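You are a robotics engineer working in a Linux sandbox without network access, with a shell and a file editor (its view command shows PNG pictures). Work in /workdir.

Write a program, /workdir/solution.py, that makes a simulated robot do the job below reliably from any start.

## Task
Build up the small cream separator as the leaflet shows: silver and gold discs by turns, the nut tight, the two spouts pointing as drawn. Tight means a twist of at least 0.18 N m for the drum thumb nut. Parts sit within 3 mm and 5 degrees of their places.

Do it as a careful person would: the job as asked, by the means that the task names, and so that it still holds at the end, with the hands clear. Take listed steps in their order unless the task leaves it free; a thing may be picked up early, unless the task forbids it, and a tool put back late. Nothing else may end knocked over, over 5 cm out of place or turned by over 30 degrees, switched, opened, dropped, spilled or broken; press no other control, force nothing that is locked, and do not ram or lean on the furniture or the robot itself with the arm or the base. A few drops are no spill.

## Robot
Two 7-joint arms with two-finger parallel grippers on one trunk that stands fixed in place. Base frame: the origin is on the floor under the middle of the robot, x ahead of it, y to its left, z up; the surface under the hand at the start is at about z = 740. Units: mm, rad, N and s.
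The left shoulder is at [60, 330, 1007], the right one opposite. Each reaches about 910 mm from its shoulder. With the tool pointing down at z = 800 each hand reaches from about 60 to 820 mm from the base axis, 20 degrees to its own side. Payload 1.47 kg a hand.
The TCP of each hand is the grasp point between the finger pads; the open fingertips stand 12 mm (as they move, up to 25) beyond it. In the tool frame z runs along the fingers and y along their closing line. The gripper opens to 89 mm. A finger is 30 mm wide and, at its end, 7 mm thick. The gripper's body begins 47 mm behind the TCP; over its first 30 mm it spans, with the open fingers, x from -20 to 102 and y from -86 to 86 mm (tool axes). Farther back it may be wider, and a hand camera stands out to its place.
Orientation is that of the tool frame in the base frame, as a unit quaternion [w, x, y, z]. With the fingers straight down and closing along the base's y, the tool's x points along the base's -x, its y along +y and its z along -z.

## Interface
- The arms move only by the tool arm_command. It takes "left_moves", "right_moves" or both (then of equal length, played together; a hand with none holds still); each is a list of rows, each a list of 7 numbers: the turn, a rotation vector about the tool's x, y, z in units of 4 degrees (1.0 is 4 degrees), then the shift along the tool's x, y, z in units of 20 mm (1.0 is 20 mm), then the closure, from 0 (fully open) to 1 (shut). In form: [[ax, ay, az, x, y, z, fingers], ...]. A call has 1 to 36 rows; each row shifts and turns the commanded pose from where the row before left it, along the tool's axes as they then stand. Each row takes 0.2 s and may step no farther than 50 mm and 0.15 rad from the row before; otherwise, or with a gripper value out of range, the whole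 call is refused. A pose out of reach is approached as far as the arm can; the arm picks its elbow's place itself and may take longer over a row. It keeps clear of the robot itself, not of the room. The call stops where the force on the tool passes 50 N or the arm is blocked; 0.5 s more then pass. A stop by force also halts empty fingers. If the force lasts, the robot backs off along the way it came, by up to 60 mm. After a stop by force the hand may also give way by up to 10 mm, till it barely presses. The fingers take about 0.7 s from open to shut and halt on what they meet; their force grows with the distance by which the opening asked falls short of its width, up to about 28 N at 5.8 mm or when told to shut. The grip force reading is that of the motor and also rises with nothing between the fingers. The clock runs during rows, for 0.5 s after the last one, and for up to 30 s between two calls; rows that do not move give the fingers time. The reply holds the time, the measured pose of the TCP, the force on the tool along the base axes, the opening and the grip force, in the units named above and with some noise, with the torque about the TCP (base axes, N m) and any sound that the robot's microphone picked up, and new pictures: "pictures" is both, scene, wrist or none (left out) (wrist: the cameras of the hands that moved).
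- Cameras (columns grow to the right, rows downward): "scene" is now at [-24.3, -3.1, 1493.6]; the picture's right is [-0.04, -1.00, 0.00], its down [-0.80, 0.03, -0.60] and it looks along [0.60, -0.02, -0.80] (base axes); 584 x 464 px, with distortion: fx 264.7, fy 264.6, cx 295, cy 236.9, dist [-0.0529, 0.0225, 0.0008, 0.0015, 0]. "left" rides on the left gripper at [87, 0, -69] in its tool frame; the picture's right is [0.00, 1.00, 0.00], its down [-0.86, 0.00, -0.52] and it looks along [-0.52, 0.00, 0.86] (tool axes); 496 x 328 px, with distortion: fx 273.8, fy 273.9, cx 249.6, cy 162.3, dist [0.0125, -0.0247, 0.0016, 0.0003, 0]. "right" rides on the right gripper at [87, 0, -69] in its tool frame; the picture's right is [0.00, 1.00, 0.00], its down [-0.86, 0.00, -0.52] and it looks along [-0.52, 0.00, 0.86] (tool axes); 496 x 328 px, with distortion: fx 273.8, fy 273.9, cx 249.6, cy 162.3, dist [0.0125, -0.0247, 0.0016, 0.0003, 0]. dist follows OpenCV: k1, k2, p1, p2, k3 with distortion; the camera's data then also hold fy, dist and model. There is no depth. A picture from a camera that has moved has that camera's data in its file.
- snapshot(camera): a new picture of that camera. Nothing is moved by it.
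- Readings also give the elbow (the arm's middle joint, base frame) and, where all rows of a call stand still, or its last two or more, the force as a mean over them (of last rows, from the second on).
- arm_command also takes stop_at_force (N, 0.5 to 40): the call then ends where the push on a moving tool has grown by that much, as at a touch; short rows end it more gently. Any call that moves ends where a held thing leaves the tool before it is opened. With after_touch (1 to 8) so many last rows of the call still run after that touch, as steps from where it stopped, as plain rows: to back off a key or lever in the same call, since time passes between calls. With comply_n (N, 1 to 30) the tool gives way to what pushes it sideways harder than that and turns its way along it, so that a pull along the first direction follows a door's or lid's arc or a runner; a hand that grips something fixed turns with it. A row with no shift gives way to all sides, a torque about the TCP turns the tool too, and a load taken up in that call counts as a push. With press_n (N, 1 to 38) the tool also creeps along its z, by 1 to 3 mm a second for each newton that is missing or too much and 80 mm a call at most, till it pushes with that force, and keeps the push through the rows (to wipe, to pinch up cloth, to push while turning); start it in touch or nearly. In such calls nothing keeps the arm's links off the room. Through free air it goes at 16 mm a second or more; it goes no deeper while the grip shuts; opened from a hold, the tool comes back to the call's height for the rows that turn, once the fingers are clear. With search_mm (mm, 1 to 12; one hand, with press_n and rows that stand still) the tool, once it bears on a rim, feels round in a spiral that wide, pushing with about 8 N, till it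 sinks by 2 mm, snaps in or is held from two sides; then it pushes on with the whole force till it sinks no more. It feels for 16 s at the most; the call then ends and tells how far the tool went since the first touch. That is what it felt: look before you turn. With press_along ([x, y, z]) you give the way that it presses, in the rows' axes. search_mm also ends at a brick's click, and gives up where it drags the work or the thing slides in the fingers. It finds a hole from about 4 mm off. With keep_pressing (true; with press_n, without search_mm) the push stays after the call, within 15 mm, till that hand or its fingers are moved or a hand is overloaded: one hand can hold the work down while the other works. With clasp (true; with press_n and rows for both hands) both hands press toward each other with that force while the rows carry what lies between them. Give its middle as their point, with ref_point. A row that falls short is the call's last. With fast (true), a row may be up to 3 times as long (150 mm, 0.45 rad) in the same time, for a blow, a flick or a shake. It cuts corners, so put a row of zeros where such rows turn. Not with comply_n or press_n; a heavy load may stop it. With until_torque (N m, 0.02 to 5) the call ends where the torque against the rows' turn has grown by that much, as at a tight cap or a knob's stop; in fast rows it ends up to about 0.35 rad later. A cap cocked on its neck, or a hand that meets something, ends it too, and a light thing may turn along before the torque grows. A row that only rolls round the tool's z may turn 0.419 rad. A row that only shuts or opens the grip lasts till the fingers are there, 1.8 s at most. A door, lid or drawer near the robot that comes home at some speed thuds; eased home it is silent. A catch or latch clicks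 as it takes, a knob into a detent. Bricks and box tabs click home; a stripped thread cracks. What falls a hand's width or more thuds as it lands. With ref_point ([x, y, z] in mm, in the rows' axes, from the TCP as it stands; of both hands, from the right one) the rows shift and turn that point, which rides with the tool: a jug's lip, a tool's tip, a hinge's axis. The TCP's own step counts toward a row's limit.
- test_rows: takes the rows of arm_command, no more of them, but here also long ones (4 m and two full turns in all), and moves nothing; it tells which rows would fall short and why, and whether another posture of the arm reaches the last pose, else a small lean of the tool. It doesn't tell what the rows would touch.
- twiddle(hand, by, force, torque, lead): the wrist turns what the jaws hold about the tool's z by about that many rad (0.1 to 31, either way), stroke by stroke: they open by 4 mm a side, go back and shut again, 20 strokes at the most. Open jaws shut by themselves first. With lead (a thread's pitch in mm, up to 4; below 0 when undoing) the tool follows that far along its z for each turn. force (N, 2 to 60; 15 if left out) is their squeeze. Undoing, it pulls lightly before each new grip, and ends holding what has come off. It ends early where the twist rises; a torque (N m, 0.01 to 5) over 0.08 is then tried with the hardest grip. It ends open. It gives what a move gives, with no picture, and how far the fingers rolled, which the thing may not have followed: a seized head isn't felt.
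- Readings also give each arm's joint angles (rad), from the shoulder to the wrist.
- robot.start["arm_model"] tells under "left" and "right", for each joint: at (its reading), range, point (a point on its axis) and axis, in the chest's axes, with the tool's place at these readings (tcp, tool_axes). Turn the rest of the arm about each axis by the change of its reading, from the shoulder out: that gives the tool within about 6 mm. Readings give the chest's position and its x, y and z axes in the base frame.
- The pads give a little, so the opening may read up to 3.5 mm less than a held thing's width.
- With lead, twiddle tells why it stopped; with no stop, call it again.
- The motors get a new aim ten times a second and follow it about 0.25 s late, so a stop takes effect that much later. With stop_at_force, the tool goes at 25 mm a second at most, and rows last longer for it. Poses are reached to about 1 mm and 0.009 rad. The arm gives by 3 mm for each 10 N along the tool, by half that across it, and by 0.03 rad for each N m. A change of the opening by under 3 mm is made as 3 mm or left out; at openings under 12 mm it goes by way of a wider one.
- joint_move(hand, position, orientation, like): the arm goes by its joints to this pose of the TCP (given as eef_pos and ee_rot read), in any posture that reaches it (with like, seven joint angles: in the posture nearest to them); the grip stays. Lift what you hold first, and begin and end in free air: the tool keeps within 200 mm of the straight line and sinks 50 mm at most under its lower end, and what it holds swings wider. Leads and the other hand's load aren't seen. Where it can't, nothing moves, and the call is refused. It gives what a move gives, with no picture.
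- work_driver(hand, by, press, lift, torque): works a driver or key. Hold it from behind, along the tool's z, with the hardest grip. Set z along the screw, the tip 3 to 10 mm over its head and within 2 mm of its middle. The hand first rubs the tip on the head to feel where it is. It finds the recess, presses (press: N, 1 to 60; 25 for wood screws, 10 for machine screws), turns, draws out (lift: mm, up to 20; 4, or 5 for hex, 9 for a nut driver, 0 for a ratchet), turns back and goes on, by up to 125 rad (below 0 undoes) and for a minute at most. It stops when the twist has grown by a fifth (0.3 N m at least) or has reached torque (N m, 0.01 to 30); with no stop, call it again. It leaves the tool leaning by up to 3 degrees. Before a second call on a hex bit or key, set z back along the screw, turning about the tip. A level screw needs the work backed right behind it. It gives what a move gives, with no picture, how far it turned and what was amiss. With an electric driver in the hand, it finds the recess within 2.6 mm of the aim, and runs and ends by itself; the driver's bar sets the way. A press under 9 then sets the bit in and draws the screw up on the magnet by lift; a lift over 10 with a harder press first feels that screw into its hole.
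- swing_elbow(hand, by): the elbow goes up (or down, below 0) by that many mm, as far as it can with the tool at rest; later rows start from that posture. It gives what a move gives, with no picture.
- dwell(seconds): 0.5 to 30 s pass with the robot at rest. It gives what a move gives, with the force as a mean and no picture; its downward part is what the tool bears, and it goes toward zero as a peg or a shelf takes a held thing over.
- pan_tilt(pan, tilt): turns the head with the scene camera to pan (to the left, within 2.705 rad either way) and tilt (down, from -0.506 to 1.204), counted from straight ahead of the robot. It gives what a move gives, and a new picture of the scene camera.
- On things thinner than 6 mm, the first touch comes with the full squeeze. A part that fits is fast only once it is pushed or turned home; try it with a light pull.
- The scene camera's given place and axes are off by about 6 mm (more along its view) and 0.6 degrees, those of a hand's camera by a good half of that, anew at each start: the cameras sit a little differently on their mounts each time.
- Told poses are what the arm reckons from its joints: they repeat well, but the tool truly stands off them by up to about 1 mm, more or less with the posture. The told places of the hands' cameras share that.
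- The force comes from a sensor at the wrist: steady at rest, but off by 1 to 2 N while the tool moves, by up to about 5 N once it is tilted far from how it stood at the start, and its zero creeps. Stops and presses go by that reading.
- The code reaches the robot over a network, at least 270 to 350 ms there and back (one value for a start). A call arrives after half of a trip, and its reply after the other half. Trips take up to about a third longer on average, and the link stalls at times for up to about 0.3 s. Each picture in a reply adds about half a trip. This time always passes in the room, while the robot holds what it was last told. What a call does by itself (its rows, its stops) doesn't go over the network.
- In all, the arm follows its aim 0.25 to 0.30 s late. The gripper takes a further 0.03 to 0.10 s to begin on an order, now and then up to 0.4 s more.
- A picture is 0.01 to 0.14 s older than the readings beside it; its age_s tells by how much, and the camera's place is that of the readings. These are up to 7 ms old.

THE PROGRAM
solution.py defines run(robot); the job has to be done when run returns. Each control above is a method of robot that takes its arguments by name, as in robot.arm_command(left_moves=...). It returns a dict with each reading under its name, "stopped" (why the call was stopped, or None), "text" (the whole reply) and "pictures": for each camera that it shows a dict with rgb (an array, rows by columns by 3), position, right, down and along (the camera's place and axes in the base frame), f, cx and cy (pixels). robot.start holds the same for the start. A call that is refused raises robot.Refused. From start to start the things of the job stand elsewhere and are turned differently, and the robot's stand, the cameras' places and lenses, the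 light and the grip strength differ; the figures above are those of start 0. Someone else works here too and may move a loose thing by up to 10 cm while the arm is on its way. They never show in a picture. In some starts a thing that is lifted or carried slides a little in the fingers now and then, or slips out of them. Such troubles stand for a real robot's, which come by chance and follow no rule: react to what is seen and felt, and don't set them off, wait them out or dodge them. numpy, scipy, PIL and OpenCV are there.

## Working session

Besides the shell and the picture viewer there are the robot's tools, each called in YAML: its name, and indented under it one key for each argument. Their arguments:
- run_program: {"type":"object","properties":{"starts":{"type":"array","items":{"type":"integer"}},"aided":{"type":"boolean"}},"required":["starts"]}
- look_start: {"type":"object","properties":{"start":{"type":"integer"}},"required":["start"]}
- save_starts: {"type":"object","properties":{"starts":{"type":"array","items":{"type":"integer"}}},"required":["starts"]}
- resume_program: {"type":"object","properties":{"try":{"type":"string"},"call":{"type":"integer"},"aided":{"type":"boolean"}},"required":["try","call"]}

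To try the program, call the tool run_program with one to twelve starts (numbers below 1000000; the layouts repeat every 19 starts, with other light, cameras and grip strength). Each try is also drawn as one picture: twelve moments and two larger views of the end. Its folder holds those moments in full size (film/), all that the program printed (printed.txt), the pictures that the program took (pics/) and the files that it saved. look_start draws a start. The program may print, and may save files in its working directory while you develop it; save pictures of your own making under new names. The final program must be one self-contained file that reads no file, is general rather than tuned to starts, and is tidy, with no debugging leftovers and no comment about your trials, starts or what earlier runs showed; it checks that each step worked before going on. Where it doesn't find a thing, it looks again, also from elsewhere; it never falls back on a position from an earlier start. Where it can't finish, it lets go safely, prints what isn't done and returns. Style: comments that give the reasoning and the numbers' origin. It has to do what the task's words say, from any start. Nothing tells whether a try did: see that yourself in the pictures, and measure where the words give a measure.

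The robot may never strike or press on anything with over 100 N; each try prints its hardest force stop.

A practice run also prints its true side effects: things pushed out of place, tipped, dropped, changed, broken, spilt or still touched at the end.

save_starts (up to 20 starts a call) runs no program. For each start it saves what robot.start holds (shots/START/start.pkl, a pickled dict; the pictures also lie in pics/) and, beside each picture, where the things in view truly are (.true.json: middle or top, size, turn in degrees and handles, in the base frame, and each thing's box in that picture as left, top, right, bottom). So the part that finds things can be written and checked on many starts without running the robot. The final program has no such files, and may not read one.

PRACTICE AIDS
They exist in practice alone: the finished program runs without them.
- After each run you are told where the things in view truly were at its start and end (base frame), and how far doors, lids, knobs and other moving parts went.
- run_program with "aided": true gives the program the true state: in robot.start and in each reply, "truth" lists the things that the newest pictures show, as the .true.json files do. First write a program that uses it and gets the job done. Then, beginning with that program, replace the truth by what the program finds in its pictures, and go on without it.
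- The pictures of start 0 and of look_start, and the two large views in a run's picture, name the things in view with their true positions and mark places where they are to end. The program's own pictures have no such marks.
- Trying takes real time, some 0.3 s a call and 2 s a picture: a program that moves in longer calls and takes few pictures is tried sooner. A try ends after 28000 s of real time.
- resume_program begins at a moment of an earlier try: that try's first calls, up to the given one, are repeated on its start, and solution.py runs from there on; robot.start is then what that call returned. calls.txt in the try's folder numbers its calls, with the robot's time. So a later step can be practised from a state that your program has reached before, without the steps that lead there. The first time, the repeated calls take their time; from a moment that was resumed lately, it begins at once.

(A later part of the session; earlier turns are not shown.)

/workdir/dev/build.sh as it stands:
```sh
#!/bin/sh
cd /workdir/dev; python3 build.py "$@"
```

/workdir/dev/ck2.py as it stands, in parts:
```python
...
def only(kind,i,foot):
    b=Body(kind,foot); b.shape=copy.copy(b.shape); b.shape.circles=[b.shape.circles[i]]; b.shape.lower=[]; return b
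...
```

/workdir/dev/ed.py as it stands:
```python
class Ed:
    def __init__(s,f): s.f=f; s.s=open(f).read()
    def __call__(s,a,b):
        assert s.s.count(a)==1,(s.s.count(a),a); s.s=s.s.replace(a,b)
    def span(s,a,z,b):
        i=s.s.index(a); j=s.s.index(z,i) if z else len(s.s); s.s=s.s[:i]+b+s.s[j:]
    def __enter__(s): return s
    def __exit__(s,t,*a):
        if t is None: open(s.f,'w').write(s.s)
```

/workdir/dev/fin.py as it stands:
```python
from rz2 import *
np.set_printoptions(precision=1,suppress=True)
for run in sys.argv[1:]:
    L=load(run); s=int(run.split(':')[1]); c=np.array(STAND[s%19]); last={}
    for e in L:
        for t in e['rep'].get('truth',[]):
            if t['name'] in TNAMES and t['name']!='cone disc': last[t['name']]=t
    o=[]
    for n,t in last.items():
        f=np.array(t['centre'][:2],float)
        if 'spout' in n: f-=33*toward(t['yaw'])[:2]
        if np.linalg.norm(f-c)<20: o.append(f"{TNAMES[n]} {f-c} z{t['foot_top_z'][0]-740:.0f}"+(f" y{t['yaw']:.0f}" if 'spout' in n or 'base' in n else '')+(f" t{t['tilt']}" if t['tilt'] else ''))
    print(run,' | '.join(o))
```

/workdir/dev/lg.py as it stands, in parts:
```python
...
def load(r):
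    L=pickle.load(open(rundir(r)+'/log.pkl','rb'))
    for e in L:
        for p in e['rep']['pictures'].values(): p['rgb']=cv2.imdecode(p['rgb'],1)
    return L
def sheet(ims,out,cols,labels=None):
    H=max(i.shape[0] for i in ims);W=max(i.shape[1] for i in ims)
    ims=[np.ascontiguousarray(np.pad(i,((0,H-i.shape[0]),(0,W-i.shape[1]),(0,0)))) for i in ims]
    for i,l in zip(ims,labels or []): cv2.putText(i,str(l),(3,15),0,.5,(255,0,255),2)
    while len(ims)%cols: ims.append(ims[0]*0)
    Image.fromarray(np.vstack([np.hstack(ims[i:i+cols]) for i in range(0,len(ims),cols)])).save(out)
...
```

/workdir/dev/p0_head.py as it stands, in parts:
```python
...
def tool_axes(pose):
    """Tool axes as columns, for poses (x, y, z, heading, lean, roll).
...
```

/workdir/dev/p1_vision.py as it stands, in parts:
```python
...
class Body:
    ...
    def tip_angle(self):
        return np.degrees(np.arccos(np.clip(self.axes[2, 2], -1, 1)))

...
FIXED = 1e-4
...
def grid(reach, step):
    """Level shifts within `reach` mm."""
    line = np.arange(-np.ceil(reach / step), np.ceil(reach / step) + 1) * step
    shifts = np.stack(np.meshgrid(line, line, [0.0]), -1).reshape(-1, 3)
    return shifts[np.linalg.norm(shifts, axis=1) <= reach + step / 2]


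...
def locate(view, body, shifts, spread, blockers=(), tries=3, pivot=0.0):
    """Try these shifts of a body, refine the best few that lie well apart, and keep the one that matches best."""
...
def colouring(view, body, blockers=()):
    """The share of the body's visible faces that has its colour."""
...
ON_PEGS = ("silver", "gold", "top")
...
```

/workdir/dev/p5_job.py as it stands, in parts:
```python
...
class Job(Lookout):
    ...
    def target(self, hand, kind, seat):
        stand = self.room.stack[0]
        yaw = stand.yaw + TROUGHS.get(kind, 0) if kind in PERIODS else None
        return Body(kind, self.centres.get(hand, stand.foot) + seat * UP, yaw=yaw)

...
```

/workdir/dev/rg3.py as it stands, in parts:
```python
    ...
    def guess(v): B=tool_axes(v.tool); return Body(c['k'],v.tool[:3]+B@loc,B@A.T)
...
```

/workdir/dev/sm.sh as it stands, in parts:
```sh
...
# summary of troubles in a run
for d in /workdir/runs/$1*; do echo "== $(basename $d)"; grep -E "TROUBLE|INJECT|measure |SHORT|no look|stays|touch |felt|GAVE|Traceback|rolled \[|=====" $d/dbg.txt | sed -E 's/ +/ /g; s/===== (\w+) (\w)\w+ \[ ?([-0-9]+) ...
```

```bash
cd /workdir/dev; python3 fin.py $(for s in 43 44 45 46 47 48 49 50 51 52 53 54; do echo 31:$s; done) | cut -c1-220; for s in 44 45 53 43 50; do echo == $s; grep -B9 -A7 TROUBLE ../runs/031_start$s/dbg.txt | sed -E 's/ +/ /g' | cut -c1-130 | head -44; done
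```

```text
31:43 base [-1. -1.] z95 y-91 | top [0. 0.] z130 | hood [-1. -1.] z103 | milk [ 0.3 -0.3] z104 y135 | cream [1.3 0.3] z134 y-135 | chamber [0. 0.] z164 | float [ 0. -1.] z183 | tank [0. 0.] z201 | nut [-1. -1.] z163
31:44 base [0. 0.] z95 y-2 | top [0. 1.] z130 | hood [0. 1.] z103 | milk [ 0.9 -0.7] z104 y134 | cream [ 0.3 -0.7] z134 y-135 | chamber [1. 0.] z164 | float [0. 0.] z183 | tank [ 1. -1.] z201 | nut [0. 0.] z163
31:45 base [0. 0.] z95 y-1 | top [0. 0.] z130 | hood [0. 0.] z103 | milk [ 1.3 -0.3] z104 y135 | cream [0.9 1.7] z134 y-134 | chamber [0. 2.] z164 | float [1. 2.] z183 | tank [-1.  0.] z201 | nut [0. 0.] z163
31:46 base [-1. -1.] z95 y90 | top [-1. -1.] z130 | hood [-1. -1.] z103 | milk [-0.1  0.3] z104 y134 | cream [0.3 0.3] z134 y-135 | chamber [1. 0.] z164 | float [-1.  0.] z183 | tank [0. 0.] z201 | nut [-1. -1.] z163
31:47 base [0. 0.] z95 y-180 | top [0. 0.] z130 | hood [0. 0.] z103 | milk [0.3 0.7] z104 y135 | cream [-0.1  0.7] z134 y-134 | chamber [0. 0.] z164 | float [1. 0.] z183 | tank [ 1. -1.] z201 | nut [0. 0.] z163
31:48 base [-1.  0.] z95 y1 | top [-1.  0.] z130 | hood [0. 0.] z103 | milk [ 0.3 -0.3] z104 y135 | cream [1.3 0.3] z134 y-135 | chamber [0. 0.] z164 | float [0. 1.] z183 | tank [1. 0.] z201 | nut [-1.  0.] z163
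31:49 base [0. 0.] z95 y-90 | top [0. 0.] z130 | hood [-1.  0.] z103 | milk [-0.1 -0.7] z104 y134 | cream [0.3 0.3] z134 y-135 | chamber [0. 1.] z164 | float [0. 0.] z183 | tank [0. 0.] z201 | nut [0. 0.] z163
31:50 base [ 0. -1.] z95 y90 | top [ 0. -1.] z130 | hood [ 0. -1.] z103 | milk [ 0.5 -0.1] z104 y133 | cream [-0.1 -0.3] z134 y-134 | chamber [1. 0.] z164 | float [0. 0.] z183 | tank [1. 0.] z201 | nut [ 0. -1.] z163
31:51 base [-1.  0.] z95 y0 | top [-1.  1.] z130 | hood [0. 0.] z103 | milk [1.3 0.7] z104 y135 | cream [0.3 0.3] z134 y-135 | chamber [0. 0.] z164 | float [0. 0.] z183 | tank [1. 0.] z201 | nut [-1.  0.] z163
31:52 base [0. 0.] z95 y-92 | top [0. 0.] z130 | hood [0. 1.] z103 | milk [ 0.3 -0.3] z104 y135 | cream [0.3 0.3] z134 y-135 | chamber [-1.  0.] z164 | float [1. 0.] z183 | tank [0. 0.] z201 | nut [0. 0.] z163
31:53 base [0. 0.] z95 y-2 | top [0. 0.] z130 | hood [ 0. -1.] z103 | milk [ 1.3 -0.3] z104 y135 | cream [0.7 0.9] z134 y-136 | chamber [0. 0.] z164 | float [1. 0.] z183 | tank [0. 0.] z201 | nut [0. 0.] z163
31:54 base [0. 0.] z95 y89 | top [0. 0.] z130 | hood [-1.  1.] z103 | milk [1.3 0.7] z104 y135 | cream [ 0.7 -0.1] z134 y-136 | chamber [0. 0.] z164 | float [1. 0.] z183 | tank [1. 0.] z201 | nut [0. 0.] z163
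== 44
[77] gap 54.5 27.0 [-0.3 0. 0.5]
[77] shut [ 0.37 0.13 -0. ] 0.91 -0.14
[78] held [-0.69 0.21 0.69] tip 0.47 0.85 0.77 0.91 54.5
[79] held [-0.57 0.62 0.27] tip 0.6 0.93 0.57 0.91 54.5
[80] held [-0.41 0.94 0.32] tip 0.56 0.97 0.43 0.91 54.5
[83] placed 0.08 [-0.4 0. 0.2] 54.5 [0. 0. 0.]
[86] check silver [ 0. -0. 5.01] tip 1.09 0.57 0.99
[87] check silver [-0. -0. 4.13] tip 0.63 0.46 0.96
[88] check silver [ 0. -0. 2.57] tip 0.16 0.38 0.98
[88] TROUBLE the silver disc does not sit right
[93] ===== silver right [ 549.29 -150.51 873.77 -9.83 0. 0. ] [ 551.16 -150.21 876.36 -9.87 0. 0. ] -52.7
[94] look silver [-0.15 -1.66 -2.15] 0.77 1.0
[96] down 0.46 0.67
[97] gap 54.0 27.3 [-0.4 0. 0.6]
[97] shut [ 3.97 -1.12 -0. ] 0.4 -0.22
[98] held [ 2.06 -0.08 0.21] tip 0.49 0.47 0.14 0.5 54.0
[99] held [-0.27 -0.2 2.56] tip 1.3 0.77 0.43 0.5 54.0
== 45
[153] TEXT twiddle ['stopped: the twist at the wrist rose to the torque asked for']
[154] twiddle the twist at the wrist rose to the torque asked for 9.16 [600. -99.6 929.5 -18.06 -0.21 -0.15] nut [ 0.02 -0.06 0.21
[156] TEXT twiddle ['stopped: the twist at the wrist rose to the torque asked for']
[157] twiddle the twist at the wrist rose to the torque asked for 0.33 [599.4 -98.8 932.6 -44.92 0.15 -0.06] nut [-0.12 -0.19 0.11
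[163] check nut [ 0. -0. 0.05] tip 0.6 0.98 1.0
[163] ===== milk right [ 498.85 -207.6 788.8 18.85 0. 0. ] [ 652.51 -111.14 892.97 -101.65 0. 0. ] -45.07
[164] look milk [ 2.13 1.58 -0.57] 0.95 1.0
[164] trough 0.25
[166] down 0.22 0.8
[166] TROUBLE the milk spout has gone from under the hand
[171] search ['milk'] [ 518.53 -257.41 740. ] 0
[172] stock milk [ 480. -295. 740.] 0.86
[172] ===== milk right [ 518.92 -256.51 788.84 134.79 0. 0. ] [ 611.35 -153.13 892.97 12.79 0. 0. ] -44.6
[173] look milk [ 0.33 0.63 -0.61] 0.94 1.0
[173] trough -0.25
[175] down 0.85 0.83
[176] gap 5.2 26.6 [ 0. 0.8 -0.5]
--
[229] gap 23.9 27.3 [ 0.4 0.7 -0.5]
[229] shut [ 1.22 -1.9 -0.45] 0.48 -0.05
[230] held [-1.6 0.12 0.61] tip 0.23 0.47 0.4 0.5 23.9
[231] held [ 0.04 0.55 -0.49] tip 0.4 0.49 0.5 0.5 23.9
[232] held [ 0.35 -0.01 -0.19] tip 0.4 0.51 0.43 0.5 23.9
[234] placed 0.79 [ 0.8 0.6 -1.6] 23.9 [0. 0. 0.]
[237] check tank [-0.64 3.31 0.15] tip 0.32 0.9 1.0
[238] check tank [0.06 3.05 0.34] tip 0.41 0.92 1.0
[239] check tank [-0.39 3.6 0.26] tip 0.33 0.74 1.0
[239] TROUBLE the milk tank does not sit right
[245] ===== tank right [ 599.77 -95.9 1048.71 23.45 0. 0. ] [ 599.32 -100.18 1049.48 23.09 0. 0. ] -53.13
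[246] look tank [ 0.16 -0.04 -0.08] 0.76 1.0
[248] down 0.56 0.7
[249] gap 23.9 22.3 [ 0.5 0.3 -0.2]
[249] shut [0.94 2.93 0.18] 0.45 -0.01
[250] held [-2.52 -0.11 0.36] tip 0.75 0.78 0.39 0.5 23.9
[251] held [-0.06 0.3 0.19] tip 0.15 0.72 0.5 0.78 23.9
== 53
[123] gap 67.6 22.3 [ 0.5 0.2 -0.3]
[123] shut [ 0.31 0.6 -0. ] 0.48 0.05
[124] held [ 1.42 -0.59 -1.46] tip 0.5 0.93 0.41 0.5 67.6
[125] held [ 0.34 0.27 -0.11] tip 0.15 0.88 0.77 0.5 67.6
[126] held [0.05 0.33 0.29] tip 0.15 0.89 0.65 0.5 67.6
[129] placed 1.43 [ 0.1 0.2 -0.3] 67.6 [0. 0. 0.]
[132] check hood [-0. -0. 0.29] tip 0.45 0.92 1.0
[132] ===== nut right [470.71 71.26 768.21 4.31 0. 0. ] [550.38 0.67 931.48 33.97 0. 0. ] -36.06
[135] look nut [ 0.29 -0.25 0.01] 1.0 1.0
[137] TROUBLE the fingers met something over the thumb nut
[142] search ['nut'] [471.01 71.01 740. ] 0
[143] stock nut [470. 72. 740.] 1.0
[143] ===== nut right [470.45 71.93 768.21 174.38 0. 0. ] [550.38 0.67 931.48 63.97 0. 0. ] -29.16
[145] look nut [-0.54 -1.01 0.02] 1.0 1.0
[147] down 1.0 1.3
[148] gap 26.8 27.5 [ 0. -1.2 4.3]
[148] shut [-0.5 -0.66 -0. ] 0.99 0.04
== 43
[108] placed 0.19 [ 0.3 -0.1 -0.4] 55.2 [0. 0. 0.]
[111] check silver [-0. 0.01 1.8 ] tip 0.34 0.88 1.0
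[111] ===== top right [565.94 196.68 807.94 46.15 16. 0. ] [ 600.55 -150.43 915.16 18.38 16. 0. ] -39.48
[112] look top [0.81 0.26 0.02] 0.97 0.98
[114] down 0.97 0.73
[115] gap 22.0 21.8 [ 0.1 -0.6 -0.5]
[115] shut [ 0.64 -0.52 0. ] 0.94 -0.06
[116] held [-0.49 -0.16 0.7 ] tip 0.35 0.89 0.75 0.94 22.0
[117] TEXT arm_command ['heard: thud', 'stopped in row 16 (right hand): the held thing left the tool; the commanded pose is now th
[117] TROUBLE the right hand stopped short (stopped in row 16 (right hand): the held thing left the tool; the commanded pose is no
[123] check top [-0. 0. -2.77] tip 0.37 0.5 0.0
[124] check top [-0. -0. -3.4] tip 0.15 0.43 0.0
[125] check top [-0. -0. -2.84] tip 0.42 0.48 0.0
[125] search ['top'] [650.6 -78.6 740. ] 0
[126] strays top [([656.0, -57.0, 775.0], 0.6), ([656.0, -55.0, 753.0], 0.83), ([656.0, -57.0, 753.0], 0.86)]
[129] measure top [656.96 -55.12 753.66] tip 0.55 low -0.01 0.85
[129] ===== top right [656.98 -54.99 782.79 34.74 0. 0. ] [ 600.13 -150.57 912. 18.38 0. 0. ] -56.37
== 50
[48] shut [-0.55 -0.39 0. ] 0.82 0.13
[49] held [0.09 0.52 0.19] tip 1.18 0.93 0.82 0.82 55.7
[50] held [-0.01 0.12 -0.09] tip 1.24 0.93 0.84 0.82 55.7
[51] held [-0.2 0.38 0.09] tip 1.21 0.94 0.89 0.82 55.7
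[54] placed -0.26 [-0.8 0.6 0.6] 55.7 [0. 0. 0.]
[57] check silver [ 0. 0. -1.74] tip 0.39 0.89 0.85
[57] ===== gold left [452.23 127.17 777.08 -27.34 0. 0. ] [ 550.08 -100.91 875.15 -41.32 0. 0. ] -52.73
[58] look gold [ 0.33 -0.17 -0.01] 0.99 0.99
[58] neighbour top 0.23 0.73
[58] TROUBLE the top disc is not where it was
[63] search ['top'] [453.1 304.28 740. ] 0
[64] stock top [451. 303. 762.] 1.0
[64] ===== gold right [452.23 127.17 777.08 49.37 0. 0. ] [ 550.08 -100.91 875.15 25.05 0. 0. ] -51.93
[66] look gold [ 0.76 1.48 -0.25] 1.0 1.0
[68] down 0.99 0.82
[69] gap 54.8 16.2 [0.1 0.3 0.5]
[69] shut [ 0.03 0.02 -0. ] 0.94 -0.06
--
[75] placed -0.33 [ 0.2 0.2 -0.1] 53.9 [0. 0. 0.]
[78] check gold [ 0. -0. 1.05] tip 0.73 0.9 0.84
[78] ===== silver left [451.29 215.06 777.08 -16.37 0. 0. ] [ 550.08 -100.91 876.15 -11.32 0. 0. ] -50.51
[80] look silver [ 0.03 -0.07 0.17] 1.0 0.84
[82] down 0.96 0.82
[83] gap 54.3 15.9 [-0.6 0.4 0.4]
[83] shut [-0.39 -0.44 0. ] 0.87 0.04
[84] held [0.03 0.26 0.08] tip 1.05 0.96 0.93 0.87 54.3
[85] held [ 2.07 0.15 -4.07] tip 0.6 0.35 0.19 0.87 53.2
[85] TROUBLE the silver disc has shifted in the fingers
[93] search ['silver'] [452.32 215.31 740. ] 0
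[94] strays silver [([452.0, 217.0, 770.0], 0.99), ([452.0, 216.0, 748.0], 0.62), ([453.0, 216.0, 748.0], 0.8), ([288.0, 83.0, 748
[96] measure silver [452.02 216.68 771.01] tip 0.78 low 22.39 0.97
[96] ===== silver right [451.91 216.71 777.09 54.36 0. 0. ] [ 550.08 -100.91 876.15 25.05 0. 0. ] -48.25
[98] look silver [-0.23 1.74 -0.17] 0.98 0.84
[100] down 0.97 0.82
[101] gap 53.9 15.8 [0.4 0.3 0.3]
```

```bash
cd /workdir/dev; python3 lg.py 31:44 74,86,87,88 2.2 4 170,90,330,250; cp ../tmp/a.png ../tmp/b.png; python3 lg.py 31:53 135,137,147 1 3; python3 - <<'E'
from lg import *
a=np.array(Image.open('/workdir/tmp/a.png'));b=np.array(Image.open('/workdir/tmp/b.png'))
sheet([b,a],'/workdir/tmp/a.png',1)
L=load('31:53')
for n in (136,137,138,147): e=L[n-1]; print(n,e['rep']['right_eef_pos'],e['rep']['right_wrist_force'],e['rep']['right_torque'],e['rep']['stopped'])
L=load('31:44')
for n in (74,86,88,104): print(n,[(t['centre'],t['tilt']) for t in L[n-1]['rep']['truth'] if t['name']=='cone disc' and t['centre'][2]>800])
E
grep -E "check (silver|gold)" ../runs/031_start44/dbg.txt; grep -h -E "check (silver)" ../runs/031*/dbg.txt ../runs/029*/dbg.txt | awk '{printf "%s ", $(NF-1)}'
```

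```text
136 [472.3, 71.1, 823.9] [-0.2, 0.1, 0.3] [0.0, -0.02, -0.01] None
137 [470.6, 71.2, 781.9] [-2.8, 1.0, -0.7] [-0.01, -0.15, -0.13] stopped in row 13 (right hand): the force on the tool changed by as much as was asked; the commanded pose now lies on the row's line, as far along as the tool got
138 [470.6, 71.3, 782.0] [-3.1, 1.6, -0.9] [-0.05, -0.16, -0.12] None
147 [471.7, 69.8, 769.9] [-0.5, -1.3, 3.5] [0.04, -0.22, -0.07] None
74 [([549.0, -151.0, 854.0], 0), ([549.0, -151.0, 859.0], 0)]
86 [([549.0, -151.0, 864.0], 0), ([549.0, -151.0, 854.0], 0), ([549.0, -151.0, 859.0], 0)]
88 [([549.0, -151.0, 864.0], 0), ([549.0, -151.0, 854.0], 0), ([549.0, -151.0, 859.0], 0)]
104 [([549.0, -151.0, 864.0], 0), ([549.0, -151.0, 854.0], 0), ([549.0, -151.0, 859.0], 0)]
[57] check silver [ 0.   -0.    2.81] tip 0.4 0.49 0.95
[58] check silver [-0.   -0.    3.76] tip 1.62 0.63 0.96
[73] check gold [ 0.   -0.    3.68] tip 0.83 0.65 0.74
[86] check silver [ 0.   -0.    5.01] tip 1.09 0.57 0.99
[87] check silver [-0.   -0.    4.13] tip 0.63 0.46 0.96
[88] check silver [ 0.   -0.    2.57] tip 0.16 0.38 0.98
[106] check silver [ 0.   -0.01  3.06] tip 0.53 0.71 0.99
[119] check gold [ 0.   -0.01  3.91] tip 0.32 0.65 0.79
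[132] check silver [ 0.   -0.    3.21] tip 1.21 0.72 1.0
0.63 0.89 0.88 0.49 0.63 0.57 0.46 0.38 0.71 0.72 0.96 0.73 0.86 0.95 0.85 0.84 0.93 0.84 0.9 0.77 0.94 0.83 0.9 0.96 0.68 0.89 0.82 0.97 0.8 0.91 0.9 0.77 0.61 0.73 0.92 0.94 0.87 0.93 0.95 0.89 0.89 0.9 0.92 0.84 0.84 0.92 0.96 0.95 0.97 0.92 0.85 0.87 0.96 0.95 0.87 0.89 0.85 0.85 0.88 0.89 0.87 0.92 0.93 0.93 0.92 0.64 0.95 0.92 0.77 0.91 0.86 0.92 0.92 0.51 0.76 0.94 0.94 
```

View /workdir/tmp/a.png

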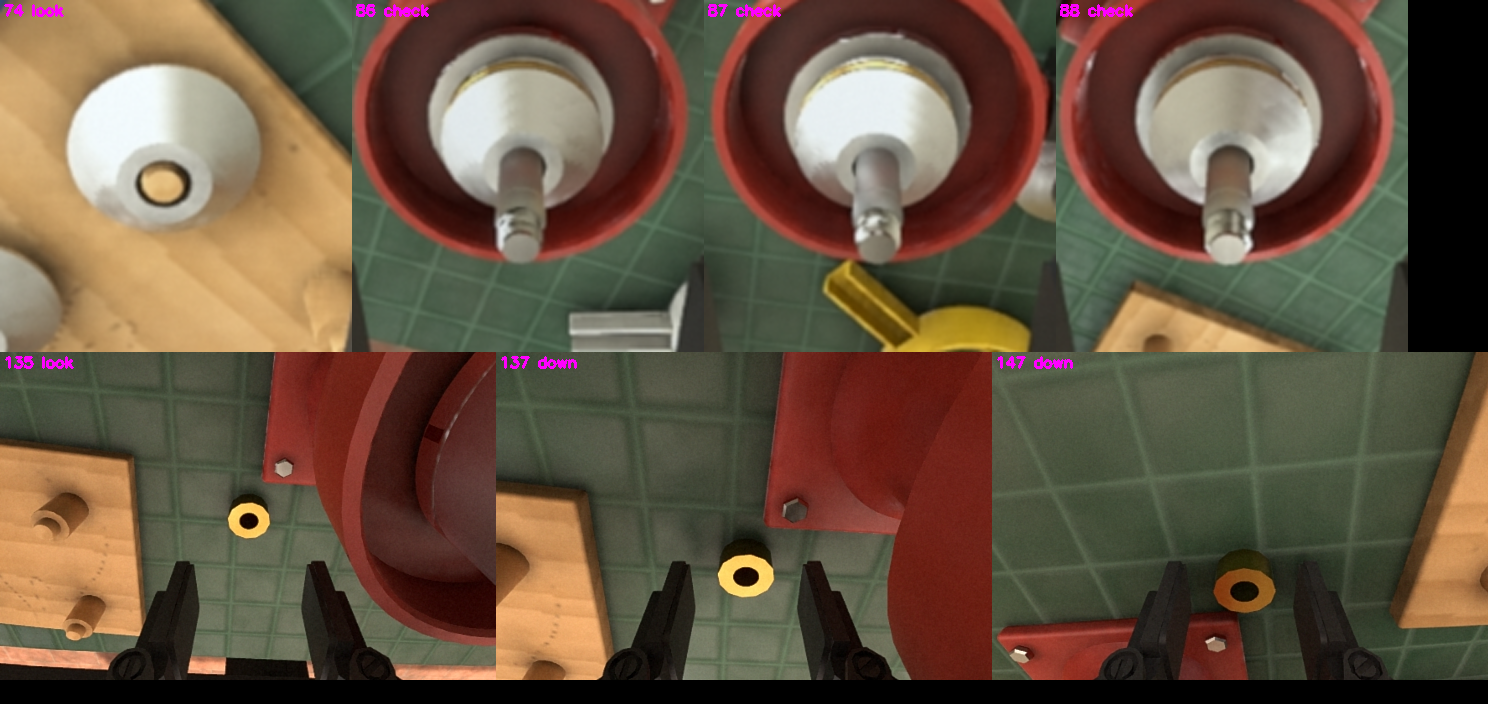

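```bash
cd /workdir/dev; cat > /tmp/e.py <<'E'
from ed import Ed
with Ed('p2_motion.py') as r:
    r('''(-48, 7, -107, 11), (0, 46, -168, 12)]
    singles = [(0, 0, -72, 28), (0, 0, -160, 44), (0, 0, -205, 45), (0, 0, -250, 52),
               (93, 0, -83, 23), (60, 0, -105, 10)]
''','''(-48, 7, -107, 11), (0, 46, -168, 12),
             (93, 6, -83, 23)]
    singles = [(0, 0, -72, 28), (0, 0, -160, 44), (0, 0, -205, 45), (0, 0, -250, 52), (60, 0, -105, 10)]
''')
with Ed('p5_job.py') as r:
    r('''        # A wide part's size tells its height better than the arm does.
        seen = locate(view, body, grid(5, 1), (1, 1, 1.5 if body.shape.wide else 0.02, FIXED, FIXED, 0.3), blockers)
''','''        # A wide part's size tells its height better than the arm does. The pads have centred it between them.
        shifts = grid(5, 1)[abs(grid(5, 1) @ tool_axes(pose)[:, 1]) < 1.2]
        seen = locate(view, body, shifts, (1, 1, 1.5 if body.shape.wide else 0.02, FIXED, FIXED, 0.3), blockers)
''')
    r('''        miss, shown = seen.foot - guess.foot, seen.merit > 0.55 and colouring(view, seen, rims) > 0.5
''','''        miss, colour = seen.foot - guess.foot, colouring(view, seen, rims)
        # Glare dims a disc's edges, but its colour differs from that of the one under it.
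        shown = colour > 0.5 and seen.merit > (0.4 if target.kind in ON_PEGS and colour > 0.85 else 0.55)
''')
    r('''        right = shown and np.hypot(*miss[:2]) < 3 and miss[2] < (3 if target.shape.wide else 4.5) and seen.tip_angle() < 3.5
''','''        # One picture tells a small part's height to about 3 mm only. The nut can't come down if anything under it stands high.
        high = 3 if target.shape.wide else 6 if target.kind in ON_PEGS else 4.5
        right = shown and np.hypot(*miss[:2]) < 3 and miss[2] < high and seen.tip_angle() < 3.5
''')
E
PYTHONPATH=. python3 /tmp/e.py; cat dry.py | head -30; (timeout 550 python3 dry2.py 2>&1 | tail -22 | cut -c1-200)
```

```text
from core import *
import sys,time
def setup(s):
    job=Job(FakeRobot(s)); room=job.room
    B=true_bodies(s); room.stack=[B[-1]]; room.loose=B[:-1]
    discs=[b for b in room.loose if b.kind=='silver']
    for b in discs[1::2]: b.kind='gold'
    for b in room.loose:
        if b.kind not in PERIODS: b.yaw=None
    room.leaflet=find_leaflet(View(job.link.robot.start['pictures']['scene']))
    room.pegs=[b.foot for b in room.loose if b.foot[2]>750]; job.ground=[b.foot for b in room.loose]
    for h in job.hands: h.aim=h.home()
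    return job
def play(job,t):
    room=job.room; h=t.hand; grip=GRIPS[t.body.kind]
    r1=room.route(h,h.home(),raised(t.pick,LOOK_RISE),grip.opening)
    h.hold(t.body,t.pick); room.loose.remove(t.body)
    t0=time.time(); r2=room.route(h,raised(t.pick,30),raised(t.place,t.lift),grip.width,h.load); h.load=None
    return f"{t.body.kind[:3]}:{h.name[0]}"+(f"{r2[0][2]-t.pick[2]:.0f}{'' if len(r2)==5 else 'S'}/{time.time()-t0:.1f}" if r2 else '')+('' if r1 else '!R1')+('' if r2 else '!R2')
if __name__=='__main__':
  for s in map(int,sys.argv[1:]):
    job=setup(s); room=job.room; out=[]; t0=time.time()
    for kind,seat in STEPS:
        t=job.plan(kind,seat)
        if np.linalg.norm(t.target.foot[:2]-room.stack[0].foot[:2])>20:
            out.append(play(job,t)+f'>{t.target.foot[:2]}'); room.loose.append(Body(kind,t.target.foot,yaw=None if t.body.yaw is None else t.body.yaw+t.place[3]-t.pick[3])); t=job.plan(kind,seat)
        out.append(play(job,t))
        room.stack.append(job.target(None,kind,seat))
    print(s,' '.join(out),f'{time.time()-t0:.0f}s',flush=True)
Traceback (most recent call last):
  File "/workdir/dev/dry2.py", line 2, in <module>
    rnd=np.random.default_rng(int(sys.argv[1]))
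                                  ~~~~~~~~^^^
IndexError: list index out of range
```

```bash
cd /workdir/dev; cat > /tmp/e.py <<'E'
from ed import Ed
with Ed('p5_job.py') as r:
    r("# One picture tells a small part's height to about 3 mm only. The nut can't come down if anything under it stands high.","# A picture tells a small part's height only to 3 mm or so; a disc that stands high also holds up the hood.")
E
PYTHONPATH=. python3 /tmp/e.py; (timeout 550 python3 dry.py 0 1 2 3 4 5 6 7 9 2>&1 | grep -o -E "^[0-9]+ |!R[12]|>\[[^]]*\]|Trouble.*|[0-9]+s$" | tr '\n' ' ' & timeout 550 python3 dry.py 10 11 12 13 14 15 16 17 18 2>&1 | grep -o -E "^[0-9]+ |!R[12]|>\[[^]]*\]|Trouble.*|[0-9]+s$" | tr '\n' ' '; wait); ./build.sh final=1; cd ..; wc -l solution.py; awk 'length>120{print FILENAME":"FNR": "length}' solution.py | wc -l; python3 -m pyflakes solution.py 2>&1 | head; awk 'length>120{print FNR": "$0}' solution.py
```

```text
0  6s 1  6s 2  7s 3  6s 4  >[640. -60.] 7s 5  >[660. -20.] 7s 6  8s 7  6s 9  6s 10  >[ 500. -220.] 9s 11  6s 12  7s 13  7s 14  7s 15  7s 16  >[720. 180.] 6s 17  6s 18  7s 1993 solution.py
18
python3.13: No module named pyflakes
553:     """Points over this floor where the picture has a patch of this kind's colour and size that no known body explains."""
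558:         hulls.append(turned([(radius, 0, top), (radius, 0, top - 20)], np.arange(0, 360, 30.0)).reshape(-1, 3) + [x, y, 0])
598:     body.merit = np.mean([match(view, body, blockers) * min(1.0, colouring(view, body, blockers) / 0.6) for view in views])
619:     """Upright cylinders (x, y, radius, top) over a spout's trough, or over the stand's plate corners, hub and handle."""
949:     beside = np.hypot(middles[..., 0, None] - cylinders[:, 0], middles[..., 1, None] - cylinders[:, 1]) - cylinders[:, 2]
1036:         for up, angle, beside, bend in product((0, 25, 60, 100), (0, 40, -40, 80, -80), (90, 135), (0, 80, -80, 160, -160)):
1110:         poses[:, :3] = foot + height * UP - tool_axes(poses) @ [back, side * self.aside, finger_reach(self.width) - self.depth]
1239:         costs = pose_costs(room, hand, poses, LOOK_RISE, pinch.opening, near, least) + 4 * (8 - depths) + 0.3 * abs(twist)
1251:                                            [Body(body.kind, places[0])], 4.0) for far in ((-22, 0, 22) if pinch.rolls else (0,))])
1305:                     hand.move(np.r_[(hand.aim[:3] - inward * toward(hand.outward(hand.aim)))[:2], clear + 20, hand.aim[3:]])
1431:         if any(apart(body.middle()[None, None], 0, appendages(other)) < -2 for other in self.room.loose + self.room.stack
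1561:         """A disc is let go on the stem, just before the fingertips (7 mm below it) meet the stand or the disc under it."""
1606:                 transfers = [transfer for body in bodies if body not in fallen and (transfer := planner(body, seat, least))]
1616:         """Look at the part from just above, come down round it and shut the fingers. False if it has to be tried anew."""
1633:             pose = pose_of(body.foot + tip @ (transfer.pick[:3] - planned), tip @ tool_axes(transfer.pick), transfer.pick[3])
1751:             allowed, beyond = {"nut": (13, 4), "silver": (12, 0), "gold": (12, 0), "float": (6, 4)}.get(target.kind, (3.5, 4))
1824:             # With one side of its 8 mm skirt left on the rim, a ring stands 4 mm high and is tipped by 0.08 rad or more.
1841:             shown = shown and locate(view, bare, heights, (play, play, 3, 0.02, 0.02, 0.3), rims).merit < max(seen.merit, 0.7)
```

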